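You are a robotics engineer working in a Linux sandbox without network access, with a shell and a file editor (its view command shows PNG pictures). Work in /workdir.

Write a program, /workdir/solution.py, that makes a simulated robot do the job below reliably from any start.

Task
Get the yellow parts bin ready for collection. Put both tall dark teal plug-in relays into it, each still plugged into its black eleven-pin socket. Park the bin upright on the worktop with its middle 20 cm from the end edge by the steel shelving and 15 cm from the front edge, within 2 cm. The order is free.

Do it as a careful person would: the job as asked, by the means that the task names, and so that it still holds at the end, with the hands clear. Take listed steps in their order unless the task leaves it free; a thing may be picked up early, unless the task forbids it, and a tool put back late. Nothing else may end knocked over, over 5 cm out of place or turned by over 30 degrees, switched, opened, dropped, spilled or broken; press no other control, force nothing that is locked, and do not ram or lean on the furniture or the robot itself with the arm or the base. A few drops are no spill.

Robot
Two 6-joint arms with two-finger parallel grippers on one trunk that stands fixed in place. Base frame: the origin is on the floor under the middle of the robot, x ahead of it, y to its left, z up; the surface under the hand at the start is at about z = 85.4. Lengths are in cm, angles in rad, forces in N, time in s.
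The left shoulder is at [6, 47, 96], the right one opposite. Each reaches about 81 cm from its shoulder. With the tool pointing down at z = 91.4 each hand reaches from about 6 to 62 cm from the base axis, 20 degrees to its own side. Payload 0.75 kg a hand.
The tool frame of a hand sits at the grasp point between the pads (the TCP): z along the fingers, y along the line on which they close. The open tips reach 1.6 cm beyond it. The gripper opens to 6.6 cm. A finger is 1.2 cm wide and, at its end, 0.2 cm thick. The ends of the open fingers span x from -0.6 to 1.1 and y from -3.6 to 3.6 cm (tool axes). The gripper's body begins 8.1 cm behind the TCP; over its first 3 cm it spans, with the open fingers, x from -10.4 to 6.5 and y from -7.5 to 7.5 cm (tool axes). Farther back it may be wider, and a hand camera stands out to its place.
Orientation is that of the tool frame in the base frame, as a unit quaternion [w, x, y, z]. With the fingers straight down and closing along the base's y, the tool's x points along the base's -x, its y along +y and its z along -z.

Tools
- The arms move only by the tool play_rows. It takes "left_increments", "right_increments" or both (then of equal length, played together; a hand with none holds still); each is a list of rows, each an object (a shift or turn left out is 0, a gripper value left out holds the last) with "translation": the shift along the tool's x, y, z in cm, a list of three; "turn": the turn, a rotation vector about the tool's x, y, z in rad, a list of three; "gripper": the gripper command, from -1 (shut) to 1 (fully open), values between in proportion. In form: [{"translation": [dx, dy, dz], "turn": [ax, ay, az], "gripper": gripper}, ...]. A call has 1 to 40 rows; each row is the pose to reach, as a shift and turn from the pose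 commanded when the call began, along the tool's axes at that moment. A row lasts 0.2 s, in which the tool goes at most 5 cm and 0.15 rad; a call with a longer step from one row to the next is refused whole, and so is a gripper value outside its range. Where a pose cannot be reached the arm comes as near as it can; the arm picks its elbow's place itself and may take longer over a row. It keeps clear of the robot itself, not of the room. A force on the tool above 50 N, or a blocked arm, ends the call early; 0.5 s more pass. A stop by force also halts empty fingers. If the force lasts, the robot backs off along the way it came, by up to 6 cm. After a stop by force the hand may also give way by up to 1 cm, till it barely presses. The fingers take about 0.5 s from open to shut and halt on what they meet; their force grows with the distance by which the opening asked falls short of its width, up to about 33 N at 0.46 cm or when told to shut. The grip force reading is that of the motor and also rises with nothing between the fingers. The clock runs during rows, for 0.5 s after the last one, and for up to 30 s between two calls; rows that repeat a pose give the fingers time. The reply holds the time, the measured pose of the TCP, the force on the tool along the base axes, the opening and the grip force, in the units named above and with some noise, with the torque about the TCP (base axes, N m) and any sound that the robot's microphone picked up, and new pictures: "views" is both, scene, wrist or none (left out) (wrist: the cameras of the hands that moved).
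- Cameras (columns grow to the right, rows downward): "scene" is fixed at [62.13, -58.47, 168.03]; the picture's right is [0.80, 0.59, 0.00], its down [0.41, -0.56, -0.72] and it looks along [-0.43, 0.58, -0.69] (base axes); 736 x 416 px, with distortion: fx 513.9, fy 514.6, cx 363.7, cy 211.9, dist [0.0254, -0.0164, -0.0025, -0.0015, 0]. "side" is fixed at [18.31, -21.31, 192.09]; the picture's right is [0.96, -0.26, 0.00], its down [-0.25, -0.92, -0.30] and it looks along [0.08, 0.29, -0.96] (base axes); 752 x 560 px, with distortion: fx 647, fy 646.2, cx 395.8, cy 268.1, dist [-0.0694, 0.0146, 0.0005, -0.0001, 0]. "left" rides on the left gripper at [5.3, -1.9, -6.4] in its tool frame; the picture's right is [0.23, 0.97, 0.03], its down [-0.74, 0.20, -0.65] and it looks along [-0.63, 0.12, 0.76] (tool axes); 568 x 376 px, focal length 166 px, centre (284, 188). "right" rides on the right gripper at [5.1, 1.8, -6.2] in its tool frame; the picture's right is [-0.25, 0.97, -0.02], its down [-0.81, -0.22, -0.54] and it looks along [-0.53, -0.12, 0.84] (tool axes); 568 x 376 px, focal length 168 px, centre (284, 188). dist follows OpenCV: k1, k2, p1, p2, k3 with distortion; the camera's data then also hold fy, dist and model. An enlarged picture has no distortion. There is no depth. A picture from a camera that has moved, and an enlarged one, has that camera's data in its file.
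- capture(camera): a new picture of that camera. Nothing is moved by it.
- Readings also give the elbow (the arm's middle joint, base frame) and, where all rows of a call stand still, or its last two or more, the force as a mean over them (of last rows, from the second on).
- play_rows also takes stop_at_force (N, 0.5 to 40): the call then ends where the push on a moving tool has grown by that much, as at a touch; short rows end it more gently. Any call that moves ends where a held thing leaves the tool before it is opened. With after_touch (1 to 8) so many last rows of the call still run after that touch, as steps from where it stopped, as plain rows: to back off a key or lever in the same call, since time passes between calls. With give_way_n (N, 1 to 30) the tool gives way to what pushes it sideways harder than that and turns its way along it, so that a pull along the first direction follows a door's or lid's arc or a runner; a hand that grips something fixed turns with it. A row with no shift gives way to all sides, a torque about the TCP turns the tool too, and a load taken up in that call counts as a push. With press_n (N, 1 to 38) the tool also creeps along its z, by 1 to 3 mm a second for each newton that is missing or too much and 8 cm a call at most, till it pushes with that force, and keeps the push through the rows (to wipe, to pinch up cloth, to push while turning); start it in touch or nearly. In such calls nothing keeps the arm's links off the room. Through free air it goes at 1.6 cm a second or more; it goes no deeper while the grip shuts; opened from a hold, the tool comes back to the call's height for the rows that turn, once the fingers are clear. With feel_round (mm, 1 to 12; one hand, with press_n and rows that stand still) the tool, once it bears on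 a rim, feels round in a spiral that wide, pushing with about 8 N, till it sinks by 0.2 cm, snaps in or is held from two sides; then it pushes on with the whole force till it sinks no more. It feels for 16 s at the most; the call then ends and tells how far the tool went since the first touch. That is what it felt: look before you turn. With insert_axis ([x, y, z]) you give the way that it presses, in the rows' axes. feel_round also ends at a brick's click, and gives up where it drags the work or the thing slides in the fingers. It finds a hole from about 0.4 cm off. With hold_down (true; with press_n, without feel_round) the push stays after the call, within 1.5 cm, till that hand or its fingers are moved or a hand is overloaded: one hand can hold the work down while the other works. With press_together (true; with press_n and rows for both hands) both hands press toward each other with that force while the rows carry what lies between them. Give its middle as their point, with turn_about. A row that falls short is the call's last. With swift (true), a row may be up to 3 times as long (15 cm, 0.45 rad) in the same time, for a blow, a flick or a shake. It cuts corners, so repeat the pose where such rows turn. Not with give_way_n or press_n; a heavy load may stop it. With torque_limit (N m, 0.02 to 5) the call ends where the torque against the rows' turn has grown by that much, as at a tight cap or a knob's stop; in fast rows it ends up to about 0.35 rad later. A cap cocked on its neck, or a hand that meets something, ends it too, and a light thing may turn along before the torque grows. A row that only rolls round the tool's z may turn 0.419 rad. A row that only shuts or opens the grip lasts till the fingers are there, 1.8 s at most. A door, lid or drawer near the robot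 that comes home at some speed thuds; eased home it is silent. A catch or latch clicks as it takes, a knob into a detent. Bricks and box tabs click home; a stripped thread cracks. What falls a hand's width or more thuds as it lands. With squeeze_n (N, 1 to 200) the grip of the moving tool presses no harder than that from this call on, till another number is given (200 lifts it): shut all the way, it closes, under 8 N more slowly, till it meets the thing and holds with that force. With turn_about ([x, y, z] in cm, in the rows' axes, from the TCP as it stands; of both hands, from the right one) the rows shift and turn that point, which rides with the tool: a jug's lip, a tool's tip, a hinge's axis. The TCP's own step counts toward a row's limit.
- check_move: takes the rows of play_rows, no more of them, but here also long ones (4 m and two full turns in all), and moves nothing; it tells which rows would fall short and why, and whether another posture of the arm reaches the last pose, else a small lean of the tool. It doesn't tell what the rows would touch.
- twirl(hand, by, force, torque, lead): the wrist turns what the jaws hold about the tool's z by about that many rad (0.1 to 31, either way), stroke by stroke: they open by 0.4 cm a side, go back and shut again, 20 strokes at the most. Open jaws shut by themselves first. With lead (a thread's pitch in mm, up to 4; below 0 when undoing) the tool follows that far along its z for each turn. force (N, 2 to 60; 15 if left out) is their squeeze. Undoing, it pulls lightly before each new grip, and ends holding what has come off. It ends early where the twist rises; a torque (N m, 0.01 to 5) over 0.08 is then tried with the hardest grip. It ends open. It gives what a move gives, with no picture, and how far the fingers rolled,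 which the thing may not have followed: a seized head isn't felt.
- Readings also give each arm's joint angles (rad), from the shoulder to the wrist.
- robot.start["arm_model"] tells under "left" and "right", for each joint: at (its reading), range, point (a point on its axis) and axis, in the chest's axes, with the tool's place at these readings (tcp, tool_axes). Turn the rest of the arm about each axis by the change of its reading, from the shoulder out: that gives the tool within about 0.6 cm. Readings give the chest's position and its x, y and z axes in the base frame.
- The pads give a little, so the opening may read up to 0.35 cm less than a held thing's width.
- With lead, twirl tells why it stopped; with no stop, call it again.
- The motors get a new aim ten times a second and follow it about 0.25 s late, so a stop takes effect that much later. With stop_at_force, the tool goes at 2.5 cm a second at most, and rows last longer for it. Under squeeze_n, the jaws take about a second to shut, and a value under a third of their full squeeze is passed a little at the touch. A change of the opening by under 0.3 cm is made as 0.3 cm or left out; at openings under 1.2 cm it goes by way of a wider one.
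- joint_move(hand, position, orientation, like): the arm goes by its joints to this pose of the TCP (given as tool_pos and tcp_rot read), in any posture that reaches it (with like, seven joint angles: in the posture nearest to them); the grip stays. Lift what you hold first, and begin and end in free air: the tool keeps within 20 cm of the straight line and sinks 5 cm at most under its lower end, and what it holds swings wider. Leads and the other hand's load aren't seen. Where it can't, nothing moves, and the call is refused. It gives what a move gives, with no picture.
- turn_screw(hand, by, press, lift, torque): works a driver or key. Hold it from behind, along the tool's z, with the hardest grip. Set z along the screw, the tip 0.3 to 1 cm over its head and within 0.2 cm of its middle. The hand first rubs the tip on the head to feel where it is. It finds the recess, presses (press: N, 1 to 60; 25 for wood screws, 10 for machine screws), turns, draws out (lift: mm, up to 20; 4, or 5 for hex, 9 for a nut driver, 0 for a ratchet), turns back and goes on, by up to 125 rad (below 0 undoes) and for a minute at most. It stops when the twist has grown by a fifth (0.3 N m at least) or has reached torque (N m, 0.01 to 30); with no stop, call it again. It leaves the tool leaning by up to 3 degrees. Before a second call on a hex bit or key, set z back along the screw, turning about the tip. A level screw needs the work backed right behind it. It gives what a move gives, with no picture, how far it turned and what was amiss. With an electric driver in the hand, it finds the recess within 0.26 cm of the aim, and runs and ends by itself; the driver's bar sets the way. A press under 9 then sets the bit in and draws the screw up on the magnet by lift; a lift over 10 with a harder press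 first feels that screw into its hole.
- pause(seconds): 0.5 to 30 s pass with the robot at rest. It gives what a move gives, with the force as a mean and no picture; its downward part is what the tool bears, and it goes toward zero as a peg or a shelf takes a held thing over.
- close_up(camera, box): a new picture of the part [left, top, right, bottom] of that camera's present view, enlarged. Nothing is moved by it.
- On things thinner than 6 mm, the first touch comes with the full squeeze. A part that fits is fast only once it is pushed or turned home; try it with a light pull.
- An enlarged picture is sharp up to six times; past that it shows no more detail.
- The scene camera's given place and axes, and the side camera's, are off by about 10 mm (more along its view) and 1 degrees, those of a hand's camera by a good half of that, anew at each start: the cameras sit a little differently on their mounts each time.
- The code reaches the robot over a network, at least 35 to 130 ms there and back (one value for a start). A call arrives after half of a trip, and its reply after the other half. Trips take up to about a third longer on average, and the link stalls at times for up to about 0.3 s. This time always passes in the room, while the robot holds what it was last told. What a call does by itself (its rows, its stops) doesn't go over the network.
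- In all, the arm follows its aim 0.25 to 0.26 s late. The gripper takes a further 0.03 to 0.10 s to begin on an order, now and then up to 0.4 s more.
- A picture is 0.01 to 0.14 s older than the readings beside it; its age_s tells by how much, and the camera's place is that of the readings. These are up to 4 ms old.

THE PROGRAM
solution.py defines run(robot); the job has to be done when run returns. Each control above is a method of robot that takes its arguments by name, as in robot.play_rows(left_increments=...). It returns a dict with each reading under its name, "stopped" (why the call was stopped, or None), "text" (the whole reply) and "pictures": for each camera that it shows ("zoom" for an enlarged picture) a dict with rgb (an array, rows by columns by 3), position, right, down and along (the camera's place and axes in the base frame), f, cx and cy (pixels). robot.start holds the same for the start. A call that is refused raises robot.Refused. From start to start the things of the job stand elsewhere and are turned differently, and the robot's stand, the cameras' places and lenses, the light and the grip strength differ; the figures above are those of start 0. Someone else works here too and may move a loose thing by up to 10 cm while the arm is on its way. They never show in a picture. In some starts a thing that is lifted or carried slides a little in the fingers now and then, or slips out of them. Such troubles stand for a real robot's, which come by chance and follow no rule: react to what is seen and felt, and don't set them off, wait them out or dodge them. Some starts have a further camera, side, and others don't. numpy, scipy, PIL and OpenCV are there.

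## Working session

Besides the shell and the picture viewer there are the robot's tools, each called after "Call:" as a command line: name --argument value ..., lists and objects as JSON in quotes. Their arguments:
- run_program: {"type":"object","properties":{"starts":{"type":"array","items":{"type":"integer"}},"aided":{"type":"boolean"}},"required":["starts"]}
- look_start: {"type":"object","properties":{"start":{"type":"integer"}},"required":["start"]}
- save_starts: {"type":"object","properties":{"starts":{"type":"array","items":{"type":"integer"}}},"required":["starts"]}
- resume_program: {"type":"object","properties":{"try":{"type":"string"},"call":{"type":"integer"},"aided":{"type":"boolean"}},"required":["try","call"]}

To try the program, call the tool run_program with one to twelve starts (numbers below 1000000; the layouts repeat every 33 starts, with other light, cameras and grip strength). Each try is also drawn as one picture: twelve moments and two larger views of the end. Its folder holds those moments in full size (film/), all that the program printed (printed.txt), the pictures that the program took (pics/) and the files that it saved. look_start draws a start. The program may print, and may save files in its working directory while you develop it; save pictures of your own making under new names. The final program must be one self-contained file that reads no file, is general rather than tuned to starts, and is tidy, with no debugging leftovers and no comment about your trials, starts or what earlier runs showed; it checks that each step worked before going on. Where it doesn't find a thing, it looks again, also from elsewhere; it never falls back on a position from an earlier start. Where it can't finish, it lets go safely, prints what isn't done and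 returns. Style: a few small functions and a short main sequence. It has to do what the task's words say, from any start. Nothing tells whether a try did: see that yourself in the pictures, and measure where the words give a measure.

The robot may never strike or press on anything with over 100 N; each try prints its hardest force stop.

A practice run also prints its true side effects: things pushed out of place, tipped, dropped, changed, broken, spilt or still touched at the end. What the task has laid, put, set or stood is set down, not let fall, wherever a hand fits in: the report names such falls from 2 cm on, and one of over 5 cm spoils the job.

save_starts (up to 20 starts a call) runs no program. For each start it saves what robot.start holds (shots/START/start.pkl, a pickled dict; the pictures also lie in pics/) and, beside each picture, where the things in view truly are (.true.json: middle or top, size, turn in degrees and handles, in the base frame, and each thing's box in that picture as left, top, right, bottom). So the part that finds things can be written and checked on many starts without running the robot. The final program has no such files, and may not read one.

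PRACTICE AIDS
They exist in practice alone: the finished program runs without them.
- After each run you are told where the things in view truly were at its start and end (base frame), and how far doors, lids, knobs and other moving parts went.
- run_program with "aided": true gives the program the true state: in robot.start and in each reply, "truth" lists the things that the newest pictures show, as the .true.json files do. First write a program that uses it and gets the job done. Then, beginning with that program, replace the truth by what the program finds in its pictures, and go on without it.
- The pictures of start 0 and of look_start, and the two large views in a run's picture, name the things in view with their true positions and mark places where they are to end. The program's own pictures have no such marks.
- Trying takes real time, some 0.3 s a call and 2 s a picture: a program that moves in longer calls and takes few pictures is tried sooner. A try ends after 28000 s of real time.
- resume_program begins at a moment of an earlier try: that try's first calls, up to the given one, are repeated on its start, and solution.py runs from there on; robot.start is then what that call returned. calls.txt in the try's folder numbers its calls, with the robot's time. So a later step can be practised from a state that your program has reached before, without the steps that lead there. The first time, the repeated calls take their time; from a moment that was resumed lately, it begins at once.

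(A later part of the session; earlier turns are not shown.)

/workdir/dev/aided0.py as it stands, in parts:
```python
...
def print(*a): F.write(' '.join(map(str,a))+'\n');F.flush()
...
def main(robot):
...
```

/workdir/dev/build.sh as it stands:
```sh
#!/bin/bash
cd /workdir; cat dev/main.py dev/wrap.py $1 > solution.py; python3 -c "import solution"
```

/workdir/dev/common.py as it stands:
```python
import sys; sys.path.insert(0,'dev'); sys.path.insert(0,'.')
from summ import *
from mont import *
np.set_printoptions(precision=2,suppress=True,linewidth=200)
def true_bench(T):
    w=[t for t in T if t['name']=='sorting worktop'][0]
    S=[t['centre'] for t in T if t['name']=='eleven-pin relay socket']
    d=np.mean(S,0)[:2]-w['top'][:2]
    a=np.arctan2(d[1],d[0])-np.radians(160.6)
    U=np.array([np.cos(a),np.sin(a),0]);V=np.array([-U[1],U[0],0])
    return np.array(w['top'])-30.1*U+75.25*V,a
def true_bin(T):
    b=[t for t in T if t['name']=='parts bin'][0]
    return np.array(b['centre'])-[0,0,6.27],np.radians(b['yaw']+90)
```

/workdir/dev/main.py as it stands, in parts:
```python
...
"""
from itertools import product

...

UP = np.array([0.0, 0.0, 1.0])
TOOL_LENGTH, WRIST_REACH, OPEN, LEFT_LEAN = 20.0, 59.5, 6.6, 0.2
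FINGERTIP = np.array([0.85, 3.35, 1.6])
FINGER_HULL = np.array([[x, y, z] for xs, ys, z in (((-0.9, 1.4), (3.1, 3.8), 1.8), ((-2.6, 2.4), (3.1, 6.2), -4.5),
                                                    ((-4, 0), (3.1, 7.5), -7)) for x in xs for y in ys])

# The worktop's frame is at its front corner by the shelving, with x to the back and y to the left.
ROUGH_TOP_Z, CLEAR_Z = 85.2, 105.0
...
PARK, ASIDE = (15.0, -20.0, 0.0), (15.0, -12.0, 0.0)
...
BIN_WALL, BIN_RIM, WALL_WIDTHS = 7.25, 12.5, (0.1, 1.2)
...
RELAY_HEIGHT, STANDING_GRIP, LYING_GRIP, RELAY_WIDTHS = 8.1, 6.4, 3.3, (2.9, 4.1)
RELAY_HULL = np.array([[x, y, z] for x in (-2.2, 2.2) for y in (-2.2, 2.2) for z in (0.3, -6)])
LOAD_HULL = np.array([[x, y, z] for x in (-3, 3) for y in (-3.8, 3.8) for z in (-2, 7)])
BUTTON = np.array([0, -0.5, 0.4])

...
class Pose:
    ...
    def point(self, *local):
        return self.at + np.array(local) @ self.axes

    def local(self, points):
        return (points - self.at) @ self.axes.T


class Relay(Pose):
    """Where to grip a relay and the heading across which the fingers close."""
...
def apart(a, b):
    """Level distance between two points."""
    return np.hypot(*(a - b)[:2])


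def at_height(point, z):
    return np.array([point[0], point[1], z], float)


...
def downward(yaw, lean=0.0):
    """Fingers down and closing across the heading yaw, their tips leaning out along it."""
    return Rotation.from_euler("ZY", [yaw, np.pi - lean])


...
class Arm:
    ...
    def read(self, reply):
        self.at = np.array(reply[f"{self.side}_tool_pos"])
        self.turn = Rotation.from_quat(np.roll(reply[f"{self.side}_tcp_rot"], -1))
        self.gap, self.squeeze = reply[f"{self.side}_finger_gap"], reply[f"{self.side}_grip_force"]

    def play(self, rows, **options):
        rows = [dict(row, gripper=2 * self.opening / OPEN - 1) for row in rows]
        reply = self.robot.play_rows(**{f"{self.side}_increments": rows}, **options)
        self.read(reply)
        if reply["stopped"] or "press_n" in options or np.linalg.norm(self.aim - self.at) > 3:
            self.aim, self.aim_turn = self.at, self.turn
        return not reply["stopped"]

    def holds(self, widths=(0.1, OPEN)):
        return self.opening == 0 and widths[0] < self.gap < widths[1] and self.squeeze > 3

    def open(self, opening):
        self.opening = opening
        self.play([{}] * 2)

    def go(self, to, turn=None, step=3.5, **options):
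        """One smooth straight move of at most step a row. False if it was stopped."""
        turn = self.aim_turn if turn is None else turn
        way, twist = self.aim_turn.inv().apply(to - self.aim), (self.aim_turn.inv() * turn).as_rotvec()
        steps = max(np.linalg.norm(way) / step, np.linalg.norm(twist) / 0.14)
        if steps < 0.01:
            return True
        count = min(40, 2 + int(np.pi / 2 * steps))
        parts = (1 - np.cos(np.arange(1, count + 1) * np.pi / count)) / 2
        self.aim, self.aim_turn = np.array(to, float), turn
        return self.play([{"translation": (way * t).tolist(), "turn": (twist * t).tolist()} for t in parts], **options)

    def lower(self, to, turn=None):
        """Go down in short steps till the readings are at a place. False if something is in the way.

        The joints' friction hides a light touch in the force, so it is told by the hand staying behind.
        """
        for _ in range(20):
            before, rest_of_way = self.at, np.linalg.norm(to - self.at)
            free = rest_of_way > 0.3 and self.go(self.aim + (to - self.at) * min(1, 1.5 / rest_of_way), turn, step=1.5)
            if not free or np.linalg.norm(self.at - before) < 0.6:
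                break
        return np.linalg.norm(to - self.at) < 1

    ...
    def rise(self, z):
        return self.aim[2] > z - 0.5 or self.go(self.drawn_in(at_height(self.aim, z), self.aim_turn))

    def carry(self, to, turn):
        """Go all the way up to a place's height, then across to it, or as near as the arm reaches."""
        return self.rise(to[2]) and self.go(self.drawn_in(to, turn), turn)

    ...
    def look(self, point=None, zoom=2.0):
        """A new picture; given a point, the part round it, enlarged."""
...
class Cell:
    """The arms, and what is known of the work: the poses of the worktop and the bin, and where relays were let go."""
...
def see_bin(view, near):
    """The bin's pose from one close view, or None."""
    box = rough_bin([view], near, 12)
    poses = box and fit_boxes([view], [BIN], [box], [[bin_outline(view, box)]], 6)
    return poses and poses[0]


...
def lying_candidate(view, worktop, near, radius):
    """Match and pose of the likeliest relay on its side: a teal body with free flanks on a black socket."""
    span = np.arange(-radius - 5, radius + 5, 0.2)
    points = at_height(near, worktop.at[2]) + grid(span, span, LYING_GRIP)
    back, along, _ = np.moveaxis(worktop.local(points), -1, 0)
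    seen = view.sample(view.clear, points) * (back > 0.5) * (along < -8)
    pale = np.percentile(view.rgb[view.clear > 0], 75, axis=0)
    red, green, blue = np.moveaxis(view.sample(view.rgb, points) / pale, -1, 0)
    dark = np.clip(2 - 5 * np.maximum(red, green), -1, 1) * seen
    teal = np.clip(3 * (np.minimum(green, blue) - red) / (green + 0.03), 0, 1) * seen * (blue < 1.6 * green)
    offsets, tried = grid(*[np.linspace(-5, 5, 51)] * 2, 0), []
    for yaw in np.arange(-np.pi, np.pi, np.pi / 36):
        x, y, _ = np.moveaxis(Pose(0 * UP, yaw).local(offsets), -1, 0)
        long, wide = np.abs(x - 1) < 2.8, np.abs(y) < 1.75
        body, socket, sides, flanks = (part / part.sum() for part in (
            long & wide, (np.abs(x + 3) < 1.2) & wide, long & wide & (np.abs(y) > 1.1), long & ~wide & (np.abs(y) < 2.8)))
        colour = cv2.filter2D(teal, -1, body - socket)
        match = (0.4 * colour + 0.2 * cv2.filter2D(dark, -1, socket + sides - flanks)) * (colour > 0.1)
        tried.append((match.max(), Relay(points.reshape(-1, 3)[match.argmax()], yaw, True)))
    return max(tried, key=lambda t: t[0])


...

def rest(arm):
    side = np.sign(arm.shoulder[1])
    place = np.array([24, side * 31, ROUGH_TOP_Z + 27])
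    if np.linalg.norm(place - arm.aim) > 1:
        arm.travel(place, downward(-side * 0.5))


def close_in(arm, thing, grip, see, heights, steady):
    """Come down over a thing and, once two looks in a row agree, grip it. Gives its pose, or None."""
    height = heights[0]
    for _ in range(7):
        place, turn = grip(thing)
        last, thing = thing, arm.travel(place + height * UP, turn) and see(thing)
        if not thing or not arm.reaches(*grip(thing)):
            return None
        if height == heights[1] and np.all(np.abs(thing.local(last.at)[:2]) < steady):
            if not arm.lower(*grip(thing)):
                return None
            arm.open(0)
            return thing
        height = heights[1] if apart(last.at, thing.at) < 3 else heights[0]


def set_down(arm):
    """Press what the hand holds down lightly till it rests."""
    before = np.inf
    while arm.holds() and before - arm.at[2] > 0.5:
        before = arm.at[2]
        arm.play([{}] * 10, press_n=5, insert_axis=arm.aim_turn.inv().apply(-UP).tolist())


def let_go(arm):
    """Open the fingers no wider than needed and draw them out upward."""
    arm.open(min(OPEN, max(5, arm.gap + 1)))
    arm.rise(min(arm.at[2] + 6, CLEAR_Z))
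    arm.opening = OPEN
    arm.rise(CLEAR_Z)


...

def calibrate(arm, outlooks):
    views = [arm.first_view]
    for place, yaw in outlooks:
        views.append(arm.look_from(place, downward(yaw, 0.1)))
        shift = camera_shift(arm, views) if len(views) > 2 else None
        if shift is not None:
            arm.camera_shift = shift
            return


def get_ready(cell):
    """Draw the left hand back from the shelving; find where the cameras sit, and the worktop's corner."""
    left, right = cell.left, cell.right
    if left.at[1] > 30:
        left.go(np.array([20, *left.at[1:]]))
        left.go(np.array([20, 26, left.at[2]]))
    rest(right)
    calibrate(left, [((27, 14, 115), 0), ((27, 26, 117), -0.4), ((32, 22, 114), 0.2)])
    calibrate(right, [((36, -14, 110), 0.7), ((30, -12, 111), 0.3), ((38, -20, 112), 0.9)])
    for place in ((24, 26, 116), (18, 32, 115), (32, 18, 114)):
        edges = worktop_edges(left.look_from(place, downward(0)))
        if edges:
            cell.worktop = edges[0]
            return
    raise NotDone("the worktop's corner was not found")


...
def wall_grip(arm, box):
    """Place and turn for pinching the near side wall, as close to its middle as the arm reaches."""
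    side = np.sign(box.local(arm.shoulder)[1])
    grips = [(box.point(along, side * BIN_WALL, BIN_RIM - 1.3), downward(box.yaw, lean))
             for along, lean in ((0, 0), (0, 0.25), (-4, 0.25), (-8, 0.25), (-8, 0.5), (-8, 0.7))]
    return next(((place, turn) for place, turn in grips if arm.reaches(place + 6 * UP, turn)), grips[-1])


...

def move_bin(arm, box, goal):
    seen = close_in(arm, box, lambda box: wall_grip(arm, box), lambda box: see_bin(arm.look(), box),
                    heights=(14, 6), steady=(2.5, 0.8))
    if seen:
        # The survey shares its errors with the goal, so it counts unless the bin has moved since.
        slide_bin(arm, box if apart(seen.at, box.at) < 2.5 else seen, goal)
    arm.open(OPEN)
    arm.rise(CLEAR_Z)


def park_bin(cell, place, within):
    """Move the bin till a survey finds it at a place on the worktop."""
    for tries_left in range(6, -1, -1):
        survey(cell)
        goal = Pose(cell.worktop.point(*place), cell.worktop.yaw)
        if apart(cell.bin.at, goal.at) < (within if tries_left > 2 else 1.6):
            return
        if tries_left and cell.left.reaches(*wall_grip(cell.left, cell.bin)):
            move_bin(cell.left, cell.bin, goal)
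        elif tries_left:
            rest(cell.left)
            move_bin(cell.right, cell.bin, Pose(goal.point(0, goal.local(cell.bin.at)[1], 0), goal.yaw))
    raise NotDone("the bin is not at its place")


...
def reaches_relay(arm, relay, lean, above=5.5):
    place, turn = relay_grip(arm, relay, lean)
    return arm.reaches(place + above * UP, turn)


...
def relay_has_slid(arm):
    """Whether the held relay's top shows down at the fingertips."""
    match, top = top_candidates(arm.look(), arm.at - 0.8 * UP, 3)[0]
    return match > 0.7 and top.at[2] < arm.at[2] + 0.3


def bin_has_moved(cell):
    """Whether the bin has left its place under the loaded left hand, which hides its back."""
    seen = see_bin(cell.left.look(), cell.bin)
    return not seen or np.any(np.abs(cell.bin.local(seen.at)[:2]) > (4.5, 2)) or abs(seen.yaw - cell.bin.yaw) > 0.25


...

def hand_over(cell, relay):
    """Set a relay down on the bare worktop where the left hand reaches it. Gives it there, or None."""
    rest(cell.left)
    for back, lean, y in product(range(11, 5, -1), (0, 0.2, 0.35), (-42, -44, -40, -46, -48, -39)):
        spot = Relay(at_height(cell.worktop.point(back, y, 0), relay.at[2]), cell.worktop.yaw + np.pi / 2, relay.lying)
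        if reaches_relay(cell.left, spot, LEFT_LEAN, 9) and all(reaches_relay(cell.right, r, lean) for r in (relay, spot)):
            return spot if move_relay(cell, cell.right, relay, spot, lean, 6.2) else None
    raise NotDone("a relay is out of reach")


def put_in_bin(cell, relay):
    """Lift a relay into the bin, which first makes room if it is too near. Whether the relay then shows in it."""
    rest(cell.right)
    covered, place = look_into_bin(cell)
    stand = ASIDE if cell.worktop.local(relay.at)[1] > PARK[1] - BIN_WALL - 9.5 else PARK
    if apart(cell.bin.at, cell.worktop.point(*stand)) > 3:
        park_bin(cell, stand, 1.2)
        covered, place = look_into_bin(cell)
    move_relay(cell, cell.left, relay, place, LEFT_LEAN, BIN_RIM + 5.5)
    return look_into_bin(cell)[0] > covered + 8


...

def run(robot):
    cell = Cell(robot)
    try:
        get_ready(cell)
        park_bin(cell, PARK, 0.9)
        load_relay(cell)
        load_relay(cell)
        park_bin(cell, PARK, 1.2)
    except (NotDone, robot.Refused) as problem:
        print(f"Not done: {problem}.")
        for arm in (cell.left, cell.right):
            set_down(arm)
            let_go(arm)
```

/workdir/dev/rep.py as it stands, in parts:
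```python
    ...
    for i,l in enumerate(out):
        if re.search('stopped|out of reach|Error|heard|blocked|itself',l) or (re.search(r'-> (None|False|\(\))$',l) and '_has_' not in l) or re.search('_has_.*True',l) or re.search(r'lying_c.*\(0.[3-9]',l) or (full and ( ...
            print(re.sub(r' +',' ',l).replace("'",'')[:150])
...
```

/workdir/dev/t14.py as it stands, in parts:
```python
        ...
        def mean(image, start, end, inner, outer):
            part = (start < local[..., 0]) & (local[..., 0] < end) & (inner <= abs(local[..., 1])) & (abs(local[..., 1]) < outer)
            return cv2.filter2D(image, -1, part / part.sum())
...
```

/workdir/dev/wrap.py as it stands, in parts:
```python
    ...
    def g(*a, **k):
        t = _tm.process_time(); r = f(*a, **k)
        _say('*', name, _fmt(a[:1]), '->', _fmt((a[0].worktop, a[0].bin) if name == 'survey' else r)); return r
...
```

View /workdir/m.png

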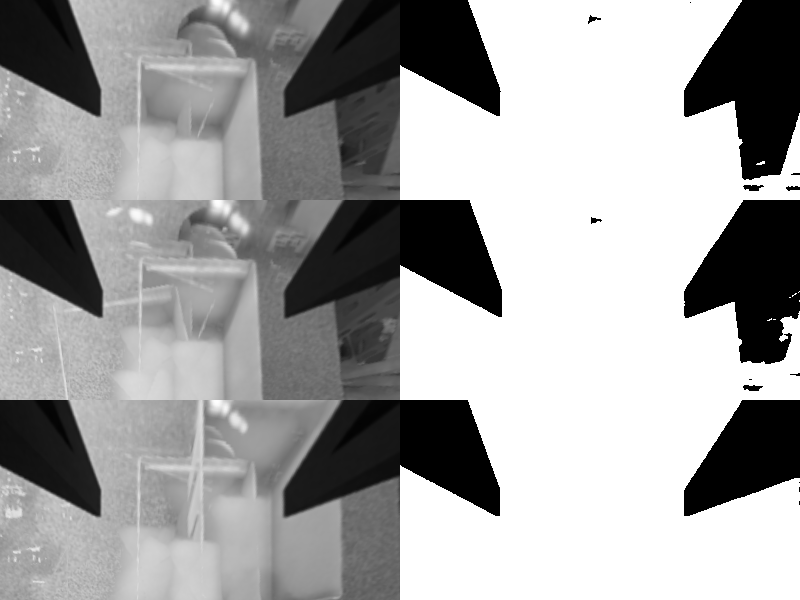

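```bash
cd /workdir && python3 - <<'E'
p='dev/main.py'; s=open(p).read()
def rep(a,b):
    global s
    assert s.count(a)==1,(s.count(a),a)
    s=s.replace(a,b)
rep('''UP = np.array([0.0, 0.0, 1.0])
TOOL_LENGTH''','''UP = np.array([0.0, 0.0, 1.0])

# The hand; points are in its tool frame.
TOOL_LENGTH''')
rep('''for x in xs for y in ys])
''','''for x in xs for y in ys])
LOAD_HULL = np.array([[x, y, z] for x in (-3, 3) for y in (-3.8, 3.8) for z in (-2, 7)])
''')
rep('''(0.3, -6)])
LOAD_HULL = np.array([[x, y, z] for x in (-3, 3) for y in (-3.8, 3.8) for z in (-2, 7)])
''','''(0.3, -6)])
''')
rep("np.linalg.norm(self.at - before) < 0.6:","np.linalg.norm(self.at - before) < 0.45:")
rep('''        return self.play([{"translation": (way * t).tolist(), "turn": (twist * t).tolist()} for t in parts], **options)
''','''        rows = [{"translation": (way * part).tolist(), "turn": (twist * part).tolist()} for part in parts]
        return self.play(rows, **options)
''')
rep('''        body, socket, sides, flanks = (part / part.sum() for part in (
            long & wide, (np.abs(x + 3) < 1.2) & wide, long & wide & (np.abs(y) > 1.1), long & ~wide & (np.abs(y) < 2.8)))
''','''        parts = (long & wide, (np.abs(x + 3) < 1.2) & wide,
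                 long & wide & (np.abs(y) > 1.1), long & ~wide & (np.abs(y) < 2.8))
        body, socket, sides, flanks = (part / part.sum() for part in parts)
''')
rep('''def rest(arm):
''','''def rest(arm):
    """Take a hand up and to its own side, out of the other's way."""
''')
rep('''        height = heights[1] if apart(last.at, thing.at) < 3 else heights[0]
''','''        height = heights[1] if apart(last.at, thing.at) < 3 else heights[0]
    return None
''')
rep('''def calibrate(arm, outlooks):
''','''def calibrate(arm, outlooks):
    """Look from one place after another till the fingertips stand out from what lies behind them."""
''')
rep("[((27, 14, 115), 0), ((27, 26, 117), -0.4), ((32, 22, 114), 0.2)]","[((26, 7, 114), 0), ((27, 24, 117), -0.4), ((32, 14, 112), -0.2)]")
rep('''def move_bin(arm, box, goal):
''','''def move_bin(arm, box, goal):
    """Pinch the bin's wall, slide the bin to a goal and let go."""
''')
rep('''    for back, lean, y in product(range(11, 5, -1), (0, 0.2, 0.35), (-42, -44, -40, -46, -48, -39)):
        spot = Relay(at_height(cell.worktop.point(back, y, 0), relay.at[2]), cell.worktop.yaw + np.pi / 2, relay.lying)
        if reaches_relay(cell.left, spot, LEFT_LEAN, 9) and all(reaches_relay(cell.right, r, lean) for r in (relay, spot)):
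            return spot if move_relay(cell, cell.right, relay, spot, lean, 6.2) else None
''','''    for back, lean, y in product(range(11, 5, -1), (0, 0.2, 0.35), (-42, -44, -40, -46, -48, -39)):
        spot = Relay(at_height(cell.worktop.point(back, y, 0), relay.at[2]), cell.worktop.yaw + np.pi / 2, relay.lying)
        right_reaches = reaches_relay(cell.right, relay, lean) and reaches_relay(cell.right, spot, lean)
        if right_reaches and reaches_relay(cell.left, spot, LEFT_LEAN, above=9):
            return spot if move_relay(cell, cell.right, relay, spot, lean, lift=6.2) else None
''')
rep("LEFT_LEAN, BIN_RIM + 5.5)","LEFT_LEAN, lift=BIN_RIM + 5.5)")
a=s.index('def bin_has_moved'); b=s.index('def hand_over')
s=s[:a]+'''def bin_is_there(cell):
    """Whether the bin is still where it was. The left hand looks from over its front, as the load hides its back."""
    arm, box = cell.left, cell.bin
    over_front = at_height(box.point(-6, 0, 0), arm.aim[2])
    seen = arm.carry(over_front, downward(box.yaw, LEFT_LEAN)) and see_bin(arm.look(), box)
    return bool(seen) and np.all(np.abs(box.local(seen.at)[:2]) < (3.5, 2)) and abs(seen.yaw - box.yaw) < 0.25


def move_relay(cell, arm, relay, target, lean, lift):
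    """Set a relay down at a target, or back where it was if anything is amiss. False if it did not get there."""
    grip, see = partial(relay_grip, arm, lean=lean), partial(follow_relay, cell, arm)
    done = close_in(arm, relay, grip, see, heights=(13, 5.8), steady=(0.6, 0.6)) and arm.holds(RELAY_WIDTHS)
    if done:
        source, turn, end = arm.at, arm.aim_turn, at_height(target.at, arm.at[2])
        done = (arm.rise(source[2] + lift) and arm.holds(RELAY_WIDTHS) and not relay_has_slid(arm)
                and (arm is cell.right or bin_is_there(cell))
                and arm.carry(end + lift * UP, downward(target.yaw, lean))
                and arm.lower(end + 4 * UP) and arm.holds(RELAY_WIDTHS))
        if not done and arm.holds(RELAY_WIDTHS) and arm.carry(source + lift * UP, turn):
            arm.lower(source + 4 * UP)
        set_down(arm)
        done = done and arm.holds(RELAY_WIDTHS)
    cell.let_go_at.append(arm.at)
    let_go(arm)
    return bool(done)


'''+s[b:]
rep("close_in(arm, box, lambda box: wall_grip(arm, box), lambda box: see_bin(arm.look(), box),","close_in(arm, box, partial(wall_grip, arm), lambda last: see_bin(arm.look(), last),")
rep("from itertools import product","from functools import partial\nfrom itertools import product")
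rep("def park_bin(cell, place, within):","def park_bin(cell, place=PARK, within=1.2):")
rep("park_bin(cell, stand, 1.2)","park_bin(cell, stand)")
a=s.index('def run(robot)')
s=s[:a]+'''def run(robot):
    cell = Cell(robot)
    to_do = [("finding the worktop", get_ready),
             ("parking the bin", partial(park_bin, within=0.9)),
             ("putting in the first relay", load_relay),
             ("putting in the second relay", load_relay),
             ("leaving the loaded bin at its place", park_bin)]
    for done, (_, step) in enumerate(to_do):
        try:
            step(cell)
        except (NotDone, robot.Refused) as problem:
            print(f"Not done: {', '.join(name for name, _ in to_do[done:])} ({problem}).")
            for arm in (cell.left, cell.right):
                set_down(arm)
                let_go(arm)
            return
'''
open(p,'w').write(s)
E
awk 'length>120{print FILENAME": "FNR": "length}' dev/main.py; python3 -m pyflakes dev/main.py 2>&1 | head; python3 - <<'E'
import re
s=open('/workdir/dev/main.py').read()
for n in set(re.findall(r'\b[A-Z_]{2,}\b',s))|set(re.findall(r'def (\w+)',s)):
    if len(re.findall(r'\b'+n+r'\b',s))<2: print('unused',n)
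E
sed -i 's/bin_has_moved/bin_is_there/' dev/wrap.py; cp dev/main.py dev/main_v6.py; dev/build.sh; wc -l dev/main.py
```

```text
python3.13: No module named pyflakes
unused run
unused INTER_LINEAR
unused ZY
771 dev/main.py
```

Call:
run_program --starts '[100,102,104,105,106,107]'

```text
start 100: the program ran to its end; ended at 284 s after 181 calls; force stops 0; side effects: none; picture: runs/014_start100/film.png
truly, at the start (base frame, cm): eleven-pin relay socket middle [28.9, -16.9, 85.8], turned -92.0 degrees; parts bin middle [35.7, 11.1, 90.9], turned -92.0 degrees; eleven-pin relay socket middle [28.7, -21.0, 85.8], turned -92.0 degrees; 0.1-30 s delay dial middle [34.1, -38.1, 97.2], turned to 0.0 degrees (shut -135.0, open 135.0); pneumatic timer middle [34.1, -38.1, 94.3], turned -87.0 degrees; timer release catch middle [32.0, -38.2, 93.8], turned to -0.0 degrees (shut 0.0, open 16.0); front carton flap middle [37.9, -51.9, 92.7], turned to 128.0 degrees (shut 0.0, open 128.0); label flap middle [31.3, -55.8, 90.7], turned to -0.0 degrees (shut 0.0, open 100.0); 10-180 s delay dial middle [25.7, -39.1, 90.0], turned to -0.0 degrees (shut -135.0, open 135.0); contact carrier middle [42.1, -51.8, 91.3], slid to -0.0 (shut 0.0, open 0.4); safety transformer middle [33.6, -48.3, 87.7], turned -94.0 degrees; back carton flap middle [46.4, -51.9, 92.5], turned to 150.0 degrees (shut 0.0, open 150.0); control relay middle [33.9, -38.1, 88.3], turned -87.0 degrees; carton lid middle [41.9, -55.6, 90.3], turned to 232.0 degrees (shut 0.0, open 232.0); auxiliary contact block middle [25.2, -46.3, 86.5], turned -92.0 degrees; pneumatic timer middle [25.7, -39.1, 87.1], turned -86.0 degrees
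truly, at the end (base frame, cm): eleven-pin relay socket middle [42.7, 26.8, 86.2], turned -5.0 degrees; parts bin middle [38.0, 28.0, 90.9], turned -93.0 degrees; eleven-pin relay socket middle [34.1, 28.5, 86.2], turned -5.0 degrees; 0.1-30 s delay dial middle [34.1, -38.1, 97.2], turned to 0.0 degrees (shut -135.0, open 135.0); timer release catch middle [32.0, -38.2, 93.8], turned to -0.0 degrees (shut 0.0, open 16.0); pneumatic timer middle [34.1, -38.1, 94.3], turned -87.0 degrees; 10-180 s delay dial middle [25.7, -39.1, 90.0], turned to -0.0 degrees (shut -135.0, open 135.0); overload relay middle [28.2, -28.3, 87.9], turned -91.0 degrees; pneumatic timer middle [25.7, -39.1, 87.1], turned -86.0 degrees; control relay middle [33.9, -38.1, 88.3], turned -87.0 degrees; timer release catch middle [23.6, -39.3, 86.5], turned to -0.0 degrees (shut 0.0, open 16.0); overload relay middle [35.5, -27.8, 87.9], turned -89.0 degrees; relay test button middle [34.6, 28.4, 93.3], slid to -0.0 (shut 0.0, open 0.2); overload stop button middle [42.9, -26.0, 91.3], slid to -0.0 (shut 0.0, open 0.2); teal plug-in relay middle [34.1, 28.5, 89.6], turned -5.0 degrees; auxiliary contact block middle [25.2, -46.3, 86.5], turned -92.0 degrees
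truly, parts that move: 0.1-30 s delay dial turns from -135 (shut) to 135 (open) degrees: 0 at the start, 0 to 0 on the way, 0 at the end; timer release catch turns from 0 (shut) to 16 (open) degrees: -0 at the start, -0 to -0 on the way, -0 at the end; front carton flap turns from 0 (shut) to 128 (open) degrees: 128 at the start, 128 to 128 on the way, 128 at the end; label flap turns from 0 (shut) to 100 (open) degrees: -0 at the start, -0 to -0 on the way, -0 at the end; 10-180 s delay dial turns from -135 (shut) to 135 (open) degrees: -0 at the start, -0 to -0 on the way, -0 at the end; contact carrier slides from 0 (shut) to 4 (open) mm: -0 at the start, -0 to -0 on the way, -0 at the end; back carton flap turns from 0 (shut) to 150 (open) degrees: 150 at the start, 150 to 150 on the way, 150 at the end; carton lid turns from 0 (shut) to 232 (open) degrees: 232 at the start, 232 to 232 on the way, 232 at the end

start 102: the program ran to its end; ended at 243 s after 163 calls; force stops 0; side effects: none; picture: runs/014_start102/film.png
truly, at the start (base frame, cm): eleven-pin relay socket middle [31.5, -18.7, 85.8], turned -95.0 degrees; parts bin middle [43.8, 10.9, 90.8], turned -95.0 degrees; eleven-pin relay socket middle [31.1, -22.8, 85.8], turned -95.0 degrees; sorting worktop top [53.0, -30.5, 84.6], turned -95.0 degrees; relay test button middle [31.5, -19.2, 92.8], slid to -0.0 (shut 0.0, open 0.2); relay test button middle [31.0, -23.3, 92.8], slid to -0.0 (shut 0.0, open 0.2); teal plug-in relay middle [31.5, -18.7, 89.1], turned -95.0 degrees; teal plug-in relay middle [31.1, -22.8, 89.1], turned -95.0 degrees; eight-pin relay socket middle [31.5, -13.6, 85.8], turned -91.0 degrees; relay armature middle [39.0, -17.1, 86.1], slid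 to -0.0 (shut 0.0, open 0.2); miniature relay middle [40.7, -13.4, 85.6], turned -95.0 degrees; eight-pin relay middle [41.7, -17.4, 86.3], turned -95.0 degrees; miniature relay middle [41.4, -10.2, 85.6], turned -101.0 degrees; relay armature middle [39.3, -20.9, 86.1], slid to -0.0 (shut 0.0, open 0.2); overload relay middle [30.3, -30.0, 87.9], turned -94.0 degrees; eleven-pin relay middle [42.0, -21.0, 86.3], turned -93.0 degrees
truly, at the end (base frame, cm): eleven-pin relay socket middle [47.3, 25.9, 86.2], turned -4.0 degrees; parts bin middle [42.4, 26.3, 90.8], turned -95.0 degrees; eleven-pin relay socket middle [38.3, 26.5, 86.2], turned -3.0 degrees; sorting worktop top [53.0, -30.5, 84.6], turned -95.0 degrees; 0.1-30 s delay dial middle [35.7, -40.1, 97.1], turned to 0.0 degrees (shut -135.0, open 135.0); timer release catch middle [33.6, -40.1, 93.7], turned to -0.0 degrees (shut 0.0, open 16.0); pneumatic timer middle [35.7, -40.1, 94.2], turned -90.0 degrees; 10-180 s delay dial middle [26.3, -39.9, 89.9], turned to -0.0 degrees (shut -135.0, open 135.0); overload relay middle [30.3, -30.0, 87.9], turned -94.0 degrees; overload stop button middle [37.9, -28.3, 91.2], slid to -0.0 (shut 0.0, open 0.2); relay test button middle [38.8, 26.4, 93.2], slid to -0.0 (shut 0.0, open 0.2); pneumatic timer middle [26.3, -39.9, 87.0], turned -108.0 degrees; timer release catch middle [24.3, -39.2, 86.5], turned to -0.0 degrees (shut 0.0, open 16.0); teal plug-in relay middle [38.3, 26.5, 89.5], turned -3.0 degrees; overload relay middle [37.6, -29.9, 87.9], turned -92.0 degrees; control relay middle [35.5, -40.1, 88.3], turned -90.0 degrees
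truly, parts that move: relay test button slides from 0 (shut) to 2 (open) mm: -0 at the start, -0 to -0 on the way, -0 at the end; relay armature slides from 0 (shut) to 2 (open) mm: -0 at the start, -0 to -0 on the way, -0 at the end; 0.1-30 s delay dial turns from -135 (shut) to 135 (open) degrees: 0 at the start, 0 to 0 on the way, 0 at the end; timer release catch turns from 0 (shut) to 16 (open) degrees: -0 at the start, -0 to -0 on the way, -0 at the end; 10-180 s delay dial turns from -135 (shut) to 135 (open) degrees: -0 at the start, -0 to -0 on the way, -0 at the end; timer release catch turns from 0 (shut) to 16 (open) degrees: -0 at the start, -0 to -0 on the way, -0 at the end; overload stop button slides from 0 (shut) to 2 (open) mm: -0 at the start, -0 to -0 on the way, -0 at the end; overload reset button slides from 0 (shut) to 2 (open) mm: -0 at the start, -0 to -0 on the way, -0 at the end

start 104: the program ran to its end; ended at 290 s after 192 calls; force stops 0; side effects: none; picture: runs/014_start104/film.png
truly, at the start (base frame, cm): eleven-pin relay socket middle [33.2, -20.0, 86.3], turned -94.0 degrees; parts bin middle [55.4, -0.6, 91.4], turned -94.0 degrees; eleven-pin relay socket middle [32.8, -24.1, 86.3], turned -94.0 degrees; sorting worktop top [54.9, -31.5, 85.1], turned -94.0 degrees; relay test button middle [33.2, -20.5, 93.4], slid to -0.0 (shut 0.0, open 0.2); relay test button middle [32.8, -24.6, 93.4], slid to -0.0 (shut 0.0, open 0.2); teal plug-in relay middle [33.2, -20.0, 89.7], turned -94.0 degrees; teal plug-in relay middle [32.8, -24.1, 89.7], turned -94.0 degrees; eight-pin relay socket middle [33.1, -15.0, 86.3], turned -90.0 degrees; 0.1-30 s delay dial middle [37.7, -41.4, 97.7], turned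 to 0.0 degrees (shut -135.0, open 135.0); overload relay middle [32.2, -31.4, 88.4], turned -93.0 degrees; relay armature middle [40.7, -18.4, 86.6], slid to -0.0 (shut 0.0, open 0.2); relay armature middle [41.1, -22.1, 86.6], slid to -0.0 (shut 0.0, open 0.2); eight-pin relay middle [43.3, -18.6, 86.8], turned -94.0 degrees; overload relay middle [39.4, -31.2, 88.4], turned -91.0 degrees; eleven-pin relay middle [43.7, -22.2, 86.8], turned -92.0 degrees
truly, at the end (base frame, cm): eleven-pin relay socket middle [49.2, 25.2, 86.7], turned -2.0 degrees; parts bin middle [44.0, 25.4, 91.4], turned -93.0 degrees; eleven-pin relay socket middle [40.1, 25.7, 86.7], turned -1.0 degrees; sorting worktop top [54.9, -31.5, 85.1], turned -94.0 degrees; 0.1-30 s delay dial middle [37.7, -41.4, 97.7], turned to 0.0 degrees (shut -135.0, open 135.0); timer release catch middle [35.6, -41.5, 94.2], turned to -0.0 degrees (shut 0.0, open 16.0); pneumatic timer middle [37.7, -41.4, 94.8], turned -89.0 degrees; 10-180 s delay dial middle [29.8, -41.3, 90.4], turned to -0.0 degrees (shut -135.0, open 135.0); overload relay middle [32.2, -31.4, 88.4], turned -93.0 degrees; overload stop button middle [39.7, -29.6, 91.7], slid to -0.0 (shut 0.0, open 0.2); relay test button middle [40.7, 25.7, 93.8], slid to -0.0 (shut 0.0, open 0.2); pneumatic timer middle [29.8, -41.3, 87.6], turned -87.0 degrees; timer release catch middle [27.7, -41.4, 87.0], turned to -0.0 degrees (shut 0.0, open 16.0); overload relay middle [39.4, -31.2, 88.4], turned -91.0 degrees; teal plug-in relay middle [40.2, 25.7, 90.1], turned -1.0 degrees; control relay middle [37.5, -41.4, 88.8], turned -89.0 degrees
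truly, parts that move: relay test button slides from 0 (shut) to 2 (open) mm: -0 at the start, -0 to -0 on the way, -0 at the end; 0.1-30 s delay dial turns from -135 (shut) to 135 (open) degrees: 0 at the start, 0 to 0 on the way, 0 at the end; relay armature slides from 0 (shut) to 2 (open) mm: -0 at the start, -0 to -0 on the way, -0 at the end; timer release catch turns from 0 (shut) to 16 (open) degrees: -0 at the start, -0 to -0 on the way, -0 at the end; 10-180 s delay dial turns from -135 (shut) to 135 (open) degrees: -0 at the start, -0 to -0 on the way, -0 at the end; timer release catch turns from 0 (shut) to 16 (open) degrees: -0 at the start, -0 to -0 on the way, -0 at the end; overload stop button slides from 0 (shut) to 2 (open) mm: -0 at the start, -0 to -0 on the way, -0 at the end; overload reset button slides from 0 (shut) to 2 (open) mm: -0 at the start, -0 to -0 on the way, -0 at the end

start 105: the program ran to its end; ended at 285 s after 194 calls; force stops 0; side effects: none; picture: runs/014_start105/film.png
truly, at the start (base frame, cm): eleven-pin relay socket middle [33.4, -23.8, 85.3], turned -95.0 degrees; parts bin middle [42.2, 8.2, 90.3], turned -95.0 degrees; eleven-pin relay socket middle [32.9, -27.9, 85.3], turned -95.0 degrees; sorting worktop top [54.9, -35.6, 84.1], turned -95.0 degrees; relay test button middle [33.3, -24.3, 92.3], slid to -0.0 (shut 0.0, open 0.2); relay test button middle [32.9, -28.4, 92.3], slid to -0.0 (shut 0.0, open 0.2); teal plug-in relay middle [33.4, -23.8, 88.6], turned -95.0 degrees; teal plug-in relay middle [32.9, -27.9, 88.6], turned -95.0 degrees; eight-pin relay socket middle [33.3, -18.8, 85.3], turned -91.0 degrees; relay armature middle [40.9, -22.2, 85.6], slid to -0.0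 (shut 0.0, open 0.2); miniature relay middle [42.5, -18.5, 85.1], turned -95.0 degrees; eight-pin relay middle [43.5, -22.5, 85.8], turned -95.0 degrees; miniature relay middle [43.2, -15.3, 85.1], turned -101.0 degrees; relay armature middle [41.2, -26.0, 85.6], slid to -0.0 (shut 0.0, open 0.2); eleven-pin relay middle [43.8, -26.1, 85.8], turned -93.0 degrees; overload relay middle [32.1, -35.1, 87.4], turned -94.0 degrees
truly, at the end (base frame, cm): eleven-pin relay socket middle [49.5, 21.9, 85.7], turned 1.0 degrees; parts bin middle [44.8, 21.4, 90.3], turned -94.0 degrees; eleven-pin relay socket middle [40.5, 21.7, 85.7], turned 1.0 degrees; 0.1-30 s delay dial middle [37.5, -45.2, 96.6], turned to 0.0 degrees (shut -135.0, open 135.0); relay test button middle [41.0, 21.6, 92.7], slid to -0.0 (shut 0.0, open 0.2); overload relay middle [32.1, -35.1, 87.4], turned -94.0 degrees; timer release catch middle [35.4, -45.2, 93.2], turned to -0.0 degrees (shut 0.0, open 16.0); pneumatic timer middle [37.5, -45.2, 93.7], turned -90.0 degrees; 10-180 s delay dial middle [28.1, -44.9, 89.4], turned to -0.0 degrees (shut -135.0, open 135.0); teal plug-in relay middle [40.5, 21.7, 89.0], turned 1.0 degrees; overload relay middle [39.4, -35.0, 87.4], turned -92.0 degrees; pneumatic timer middle [28.1, -44.9, 86.5], turned -103.0 degrees; timer release catch middle [26.0, -44.4, 86.0], turned to -0.0 degrees (shut 0.0, open 16.0); relay test button middle [50.0, 21.9, 92.7], slid to -0.0 (shut 0.0, open 0.2); eight-pin relay socket middle [33.3, -18.8, 85.3], turned -91.0 degrees; relay armature middle [40.7, -29.7, 85.6], slid to -0.0 (shut 0.0, open 0.2)
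truly, parts that move: relay test button slides from 0 (shut) to 2 (open) mm: -0 at the start, -0 to -0 on the way, -0 at the end; relay armature slides from 0 (shut) to 2 (open) mm: -0 at the start, -0 to -0 on the way, -0 at the end; 0.1-30 s delay dial turns from -135 (shut) to 135 (open) degrees: 0 at the start, 0 to 0 on the way, 0 at the end; timer release catch turns from 0 (shut) to 16 (open) degrees: -0 at the start, -0 to -0 on the way, -0 at the end; 10-180 s delay dial turns from -135 (shut) to 135 (open) degrees: -0 at the start, -0 to -0 on the way, -0 at the end; timer release catch turns from 0 (shut) to 16 (open) degrees: -0 at the start, -0 to -0 on the way, -0 at the end; overload stop button slides from 0 (shut) to 2 (open) mm: -0 at the start, -0 to -0 on the way, -0 at the end; timer release catch turns from 0 (shut) to 16 (open) degrees: -0 at the start, -0 to -0 on the way, -0 at the end

start 106: the program ran to its end; ended at 367 s after 236 calls; force stops 0; side effects: none; picture: runs/014_start106/film.png
truly, at the start (base frame, cm): eleven-pin relay socket middle [31.4, -22.4, 86.7], turned -87.0 degrees; parts bin middle [40.2, 7.2, 91.8], turned -86.0 degrees; eleven-pin relay socket middle [31.6, -26.5, 86.7], turned -87.0 degrees; sorting worktop top [54.4, -30.9, 85.5], turned -86.0 degrees; relay test button middle [31.5, -22.9, 93.8], slid to -0.0 (shut 0.0, open 0.2); relay test button middle [31.6, -27.0, 93.8], slid to -0.0 (shut 0.0, open 0.2); teal plug-in relay middle [31.4, -22.4, 90.1], turned -87.0 degrees; teal plug-in relay middle [31.6, -26.5, 90.1], turned -87.0 degrees; eight-pin relay socket middle [30.6, -17.4, 86.7], turned -83.0 degrees; miniature relay middle [39.9, -12.6, 86.6], turned -92.0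 degrees; relay armature middle [38.7, -19.8, 87.1], slid to -0.0 (shut 0.0, open 0.2); miniature relay middle [39.8, -15.9, 86.6], turned -86.0 degrees; eight-pin relay middle [41.3, -19.6, 87.3], turned -86.0 degrees; relay armature middle [39.5, -23.4, 87.1], slid to -0.0 (shut 0.0, open 0.2); eleven-pin relay middle [42.1, -23.2, 87.3], turned -84.0 degrees; relay armature middle [39.6, -27.2, 87.1], slid to -0.0 (shut 0.0, open 0.2)
truly, at the end (base frame, cm): eleven-pin relay socket middle [41.0, 24.6, 87.1], turned 6.0 degrees; parts bin middle [35.9, 24.0, 91.8], turned -85.0 degrees; eleven-pin relay socket middle [32.2, 24.1, 87.1], turned 5.0 degrees; sorting worktop top [54.4, -30.9, 85.5], turned -86.0 degrees; 0.1-30 s delay dial middle [38.7, -43.0, 98.1], turned to 0.0 degrees (shut -135.0, open 135.0); 10-180 s delay dial middle [30.7, -41.5, 90.9], turned to -0.0 degrees (shut -135.0, open 135.0); overload relay middle [31.8, -34.3, 88.8], turned -90.0 degrees; timer release catch middle [36.6, -43.3, 94.7], turned to -0.0 degrees (shut 0.0, open 16.0); pneumatic timer middle [38.7, -43.0, 95.2], turned -82.0 degrees; relay test button middle [32.7, 23.9, 94.2], slid to -0.0 (shut 0.0, open 0.2); pneumatic timer middle [30.7, -41.5, 88.0], turned -94.0 degrees; timer release catch middle [28.6, -41.3, 87.4], turned to -0.0 degrees (shut 0.0, open 16.0); overload relay middle [39.1, -32.6, 88.8], turned -83.0 degrees; teal plug-in relay middle [32.2, 24.0, 90.5], turned 9.0 degrees; eight-pin relay socket middle [30.6, -17.4, 86.7], turned -82.0 degrees; relay armature middle [39.6, -27.2, 87.1], slid to -0.0 (shut 0.0, open 0.2)
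truly, parts that move: relay test button slides from 0 (shut) to 2 (open) mm: -0 at the start, -0 to -0 on the way, -0 at the end; relay armature slides from 0 (shut) to 2 (open) mm: -0 at the start, -0 to -0 on the way, -0 at the end; 0.1-30 s delay dial turns from -135 (shut) to 135 (open) degrees: 0 at the start, 0 to 0 on the way, 0 at the end; 10-180 s delay dial turns from -135 (shut) to 135 (open) degrees: -0 at the start, -0 to -0 on the way, -0 at the end; timer release catch turns from 0 (shut) to 16 (open) degrees: -0 at the start, -0 to -0 on the way, -0 at the end; overload stop button slides from 0 (shut) to 2 (open) mm: -0 at the start, -0 to -0 on the way, -0 at the end; timer release catch turns from 0 (shut) to 16 (open) degrees: -0 at the start, -0 to -0 on the way, -0 at the end; timer release catch turns from 0 (shut) to 16 (open) degrees: -0 at the start, -0 to -0 on the way, -0 at the end

start 107: the program ran to its end; ended at 426 s after 289 calls; force stops 0; side effects: none; picture: runs/014_start107/film.png
truly, at the start (base frame, cm): eleven-pin relay socket middle [29.4, -28.6, 86.9], turned -92.0 degrees; parts bin middle [42.1, 0.5, 92.0], turned -92.0 degrees; eleven-pin relay socket middle [29.1, -32.7, 86.9], turned -92.0 degrees; sorting worktop top [51.4, -39.4, 85.7], turned -92.0 degrees; relay test button middle [29.3, -29.1, 94.0], slid to -0.0 (shut 0.0, open 0.2); relay test button middle [29.1, -33.2, 94.0], slid to -0.0 (shut 0.0, open 0.2); teal plug-in relay middle [29.4, -28.6, 90.3], turned -92.0 degrees; teal plug-in relay middle [29.1, -32.7, 90.3], turned -92.0 degrees; eight-pin relay socket middle [29.0, -23.6, 86.9], turned -88.0 degrees; miniature relay middle [38.8, -19.7, 86.8], turned -98.0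 degrees; miniature relay middle [38.3, -22.9, 86.8], turned -92.0 degrees; relay armature middle [36.8, -26.7, 87.2], slid to -0.0 (shut 0.0, open 0.2); eight-pin relay middle [39.4, -26.8, 87.4], turned -92.0 degrees; relay armature middle [37.3, -30.4, 87.2], slid to -0.0 (shut 0.0, open 0.2); eleven-pin relay middle [39.9, -30.4, 87.4], turned -90.0 degrees; circuit-board relay middle [45.3, -23.9, 87.1], turned -92.0 degrees
truly, at the end (base frame, cm): eleven-pin relay socket middle [46.8, 15.7, 88.0], turned 178.0 degrees; parts bin middle [38.3, 16.6, 92.0], turned -91.0 degrees; eleven-pin relay socket middle [34.7, 16.3, 87.3], turned -2.0 degrees; sorting worktop top [51.4, -39.4, 85.7], turned -92.0 degrees; relay test button middle [35.2, 16.3, 94.3], slid to -0.0 (shut 0.0, open 0.2); overload relay middle [28.7, -40.0, 89.0], turned -91.0 degrees; 0.1-30 s delay dial middle [34.5, -49.8, 98.3], turned to 0.0 degrees (shut -135.0, open 135.0); teal plug-in relay middle [34.7, 16.3, 90.7], turned -2.0 degrees; eight-pin relay socket middle [29.0, -23.6, 86.9], turned -88.0 degrees; timer release catch middle [32.5, -49.9, 94.8], turned to -0.0 degrees (shut 0.0, open 16.0); pneumatic timer middle [34.5, -49.8, 95.4], turned -87.0 degrees; overload relay middle [35.9, -39.5, 89.0], turned -89.0 degrees; 10-180 s delay dial middle [25.8, -49.2, 91.0], turned to -0.0 degrees (shut -135.0, open 135.0); relay armature middle [37.3, -30.4, 87.2], slid to -0.0 (shut 0.0, open 0.2); relay armature middle [37.0, -34.1, 87.2], slid to -0.0 (shut 0.0, open 0.2); relay armature middle [36.8, -26.7, 87.2], slid to -0.0 (shut 0.0, open 0.2)
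truly, parts that move: relay test button slides from 0 (shut) to 2 (open) mm: -0 at the start, -0 to -0 on the way, -0 at the end; relay armature slides from 0 (shut) to 2 (open) mm: -0 at the start, -0 to -0 on the way, -0 at the end; 0.1-30 s delay dial turns from -135 (shut) to 135 (open) degrees: 0 at the start, 0 to 0 on the way, 0 at the end; timer release catch turns from 0 (shut) to 16 (open) degrees: -0 at the start, -0 to -0 on the way, -0 at the end; 10-180 s delay dial turns from -135 (shut) to 135 (open) degrees: -0 at the start, -0 to -0 on the way, -0 at the end; overload stop button slides from 0 (shut) to 2 (open) mm: -0 at the start, -0 to -0 on the way, -0 at the end; overload reset button slides from 0 (shut) to 2 (open) mm: -0 at the start, -0 to -0 on the way, -0 at the end; right screw box flap turns from 0 (shut) to 112 (open) degrees: 112 at the start, 112 to 112 on the way, 112 at the end
```

```bash
cd /workdir && cat > dev/goal.py <<'E'
import sys,json,glob,pickle,numpy as np
# usage: start:binx,biny ... ; the goal comes from the saved truth of the same layout
sys.path.insert(0,'dev')
def goal(top,S):
    d=np.mean(S,0)[:2]-top[:2]; a=np.arctan2(d[1],d[0])-np.radians(160.6)
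    U=np.array([np.cos(a),np.sin(a)]); V=np.array([-U[1],U[0]]); return top[:2]-15.1*U+55.25*V,U,V
for l in sys.stdin:
    n,*v=l.split(); v=np.array(v,float).reshape(-1,2); g,U,V=goal(v[2],v[:2]); e=v[3]-g
    print(n,'goal',g.round(1),'from front %.1f, from end %.1f, off %.1f'%(15+e@U,20-e@V,np.hypot(*e)))
E
python3 dev/goal.py <<'E'
102 31.5 -18.7 31.1 -22.8 53 -30.5 42.4 26.3
104 33.2 -20 32.8 -24.1 54.9 -31.5 44 25.4
105 33.4 -23.8 32.9 -27.9 54.9 -35.6 44.8 21.4
106 31.4 -22.4 31.6 -26.5 54.4 -30.9 35.9 24
107 29.4 -28.6 29.1 -32.7 51.4 -39.4 38.3 16.6
E
sed -i "s/and '_has_' not in l)/and '_has_' not in l)/" dev/rep.py; python3 dev/rep.py '014_*'; grep -h -B1 bin_is_there runs/014_*/out.txt | grep -v '^--' | paste - - | cut -c1-100; ls runs/014_start106
```

```text
102 goal [42.6 25.8] from front 14.8, from end 19.5, off 0.5
104 goal [43.6 24.7] from front 15.3, from end 19.2, off 0.8
105 goal [44.4 20.7] from front 15.3, from end 19.3, off 0.8
106 goal [35.8 23.3] from front 15.2, from end 19.3, off 0.7
107 goal [38.4 16.4] from front 14.9, from end 19.8, off 0.2
== runs/014_start100
 55 78.8 r [29.95, -10.79, 96.67] gap 0.0 18.4 Fz -1.7 stopped in row 4 (right hand): the held thing left the tool; the commanded 
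* move_relay () -> False
* hand_over () -> None
 135 208.2 r [32.63, 0.96, 96.51] gap 0.0 19.4 Fz 5.0 stopped in row 12 (right hand): the held thing left the tool; the commanded
* move_relay () -> False
* hand_over () -> None
'truth'
== runs/014_start102
'truth'
== runs/014_start104
'truth'
== runs/014_start105
'truth'
== runs/014_start106
 55 77.2 r [32.12, -14.96, 97.88] gap 0.0 24.7 Fz 0.6 stopped in row 5 (right hand): the held thing left the tool; the commanded 
* move_relay () -> False
* hand_over () -> None
 132 198.9 r [31.66, -27.44, 96.53] gap 0.0 24.8 Fz 0.1 stopped in row 4 (right hand): the held thing left the tool; the commanded 
* move_relay () -> False
* hand_over () -> None
* lying_candidate (V139) -> (0.40, <38.1 -45.6 88.5 -75d L>)
 149 227.8 r [31.24, -28.36, 97.16] gap 0.0 24.7 Fz 0.6 stopped in row 5 (right hand): the held thing left the tool; the commanded 
* move_relay () -> False
* hand_over () -> None
* lying_candidate (V156) -> (0.31, <33.0 -42.6 88.5 165d L>)
 167 257.2 r [30.9, -29.13, 96.75] gap 0.0 23.2 Fz 2.5 stopped in row 4 (right hand): the held thing left the tool; the commanded 
* move_relay () -> False
* hand_over () -> None
* lying_candidate (V172) -> (0.34, <38.9 -43.7 88.5 -0d L>)
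'truth'
== runs/014_start107
 77 105.2 r [31.45, -16.34, 97.95] gap 0.0 25.4 Fz 4.4 stopped in row 7 (right hand): the held thing left the tool; the commanded 
* move_relay () -> False
* hand_over () -> None
* lying_candidate (V84) -> (0.37, <30.2 -37.3 88.8 -175d L>)
 118 176.1 l [31.54, 0.51, 108.24] gap 0.0 26.1 Fz 6.9 heard: thud stopped in row 9 (left hand): the held thing left the tool; the commanded p
* move_relay () -> False
* see_relays (V124) -> ()
* lying_candidate (V127) -> (0.49, <30.1 6.9 88.8 80d L>)
* lying_candidate (V167) -> (0.59, <30.1 6.9 88.9 80d L>)
* lying_candidate (V169) -> (0.57, <29.9 7.1 88.9 80d L>)
'truth'
* see_bin (V100) -> <37.7 26.8 84.8 -7d>	* bin_is_there () -> True
* see_bin (V157) -> <37.6 26.9 84.9 -7d>	* bin_is_there () -> True
* see_bin (V81) -> <42.6 26.1 84.5 -4d>	* bin_is_there () -> True
* see_bin (V138) -> <42.6 26.2 84.6 -4d>	* bin_is_there () -> True
* see_bin (V108) -> <44.2 25.3 85.0 -4d>	* bin_is_there () -> True
* see_bin (V167) -> <44.4 25.3 85.1 -4d>	* bin_is_there () -> True
* see_bin (V109) -> <45.3 21.5 83.8 2d>	* bin_is_there () -> True
* see_bin (V170) -> <45.2 21.5 83.9 2d>	* bin_is_there () -> True
* see_bin (V100) -> <36.6 23.1 85.3 4d>	* bin_is_there () -> True
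* see_bin (V212) -> <36.7 23.2 85.3 4d>	* bin_is_there () -> True
* see_bin (V179) -> <38.6 24.1 85.7 -6d>	* bin_is_there () -> True
* see_bin (V263) -> <38.5 16.5 85.6 -4d>	* bin_is_there () -> True
calls.txt
film
film.png
log.pkl
out.txt
pics
printed.txt
solution.py
```

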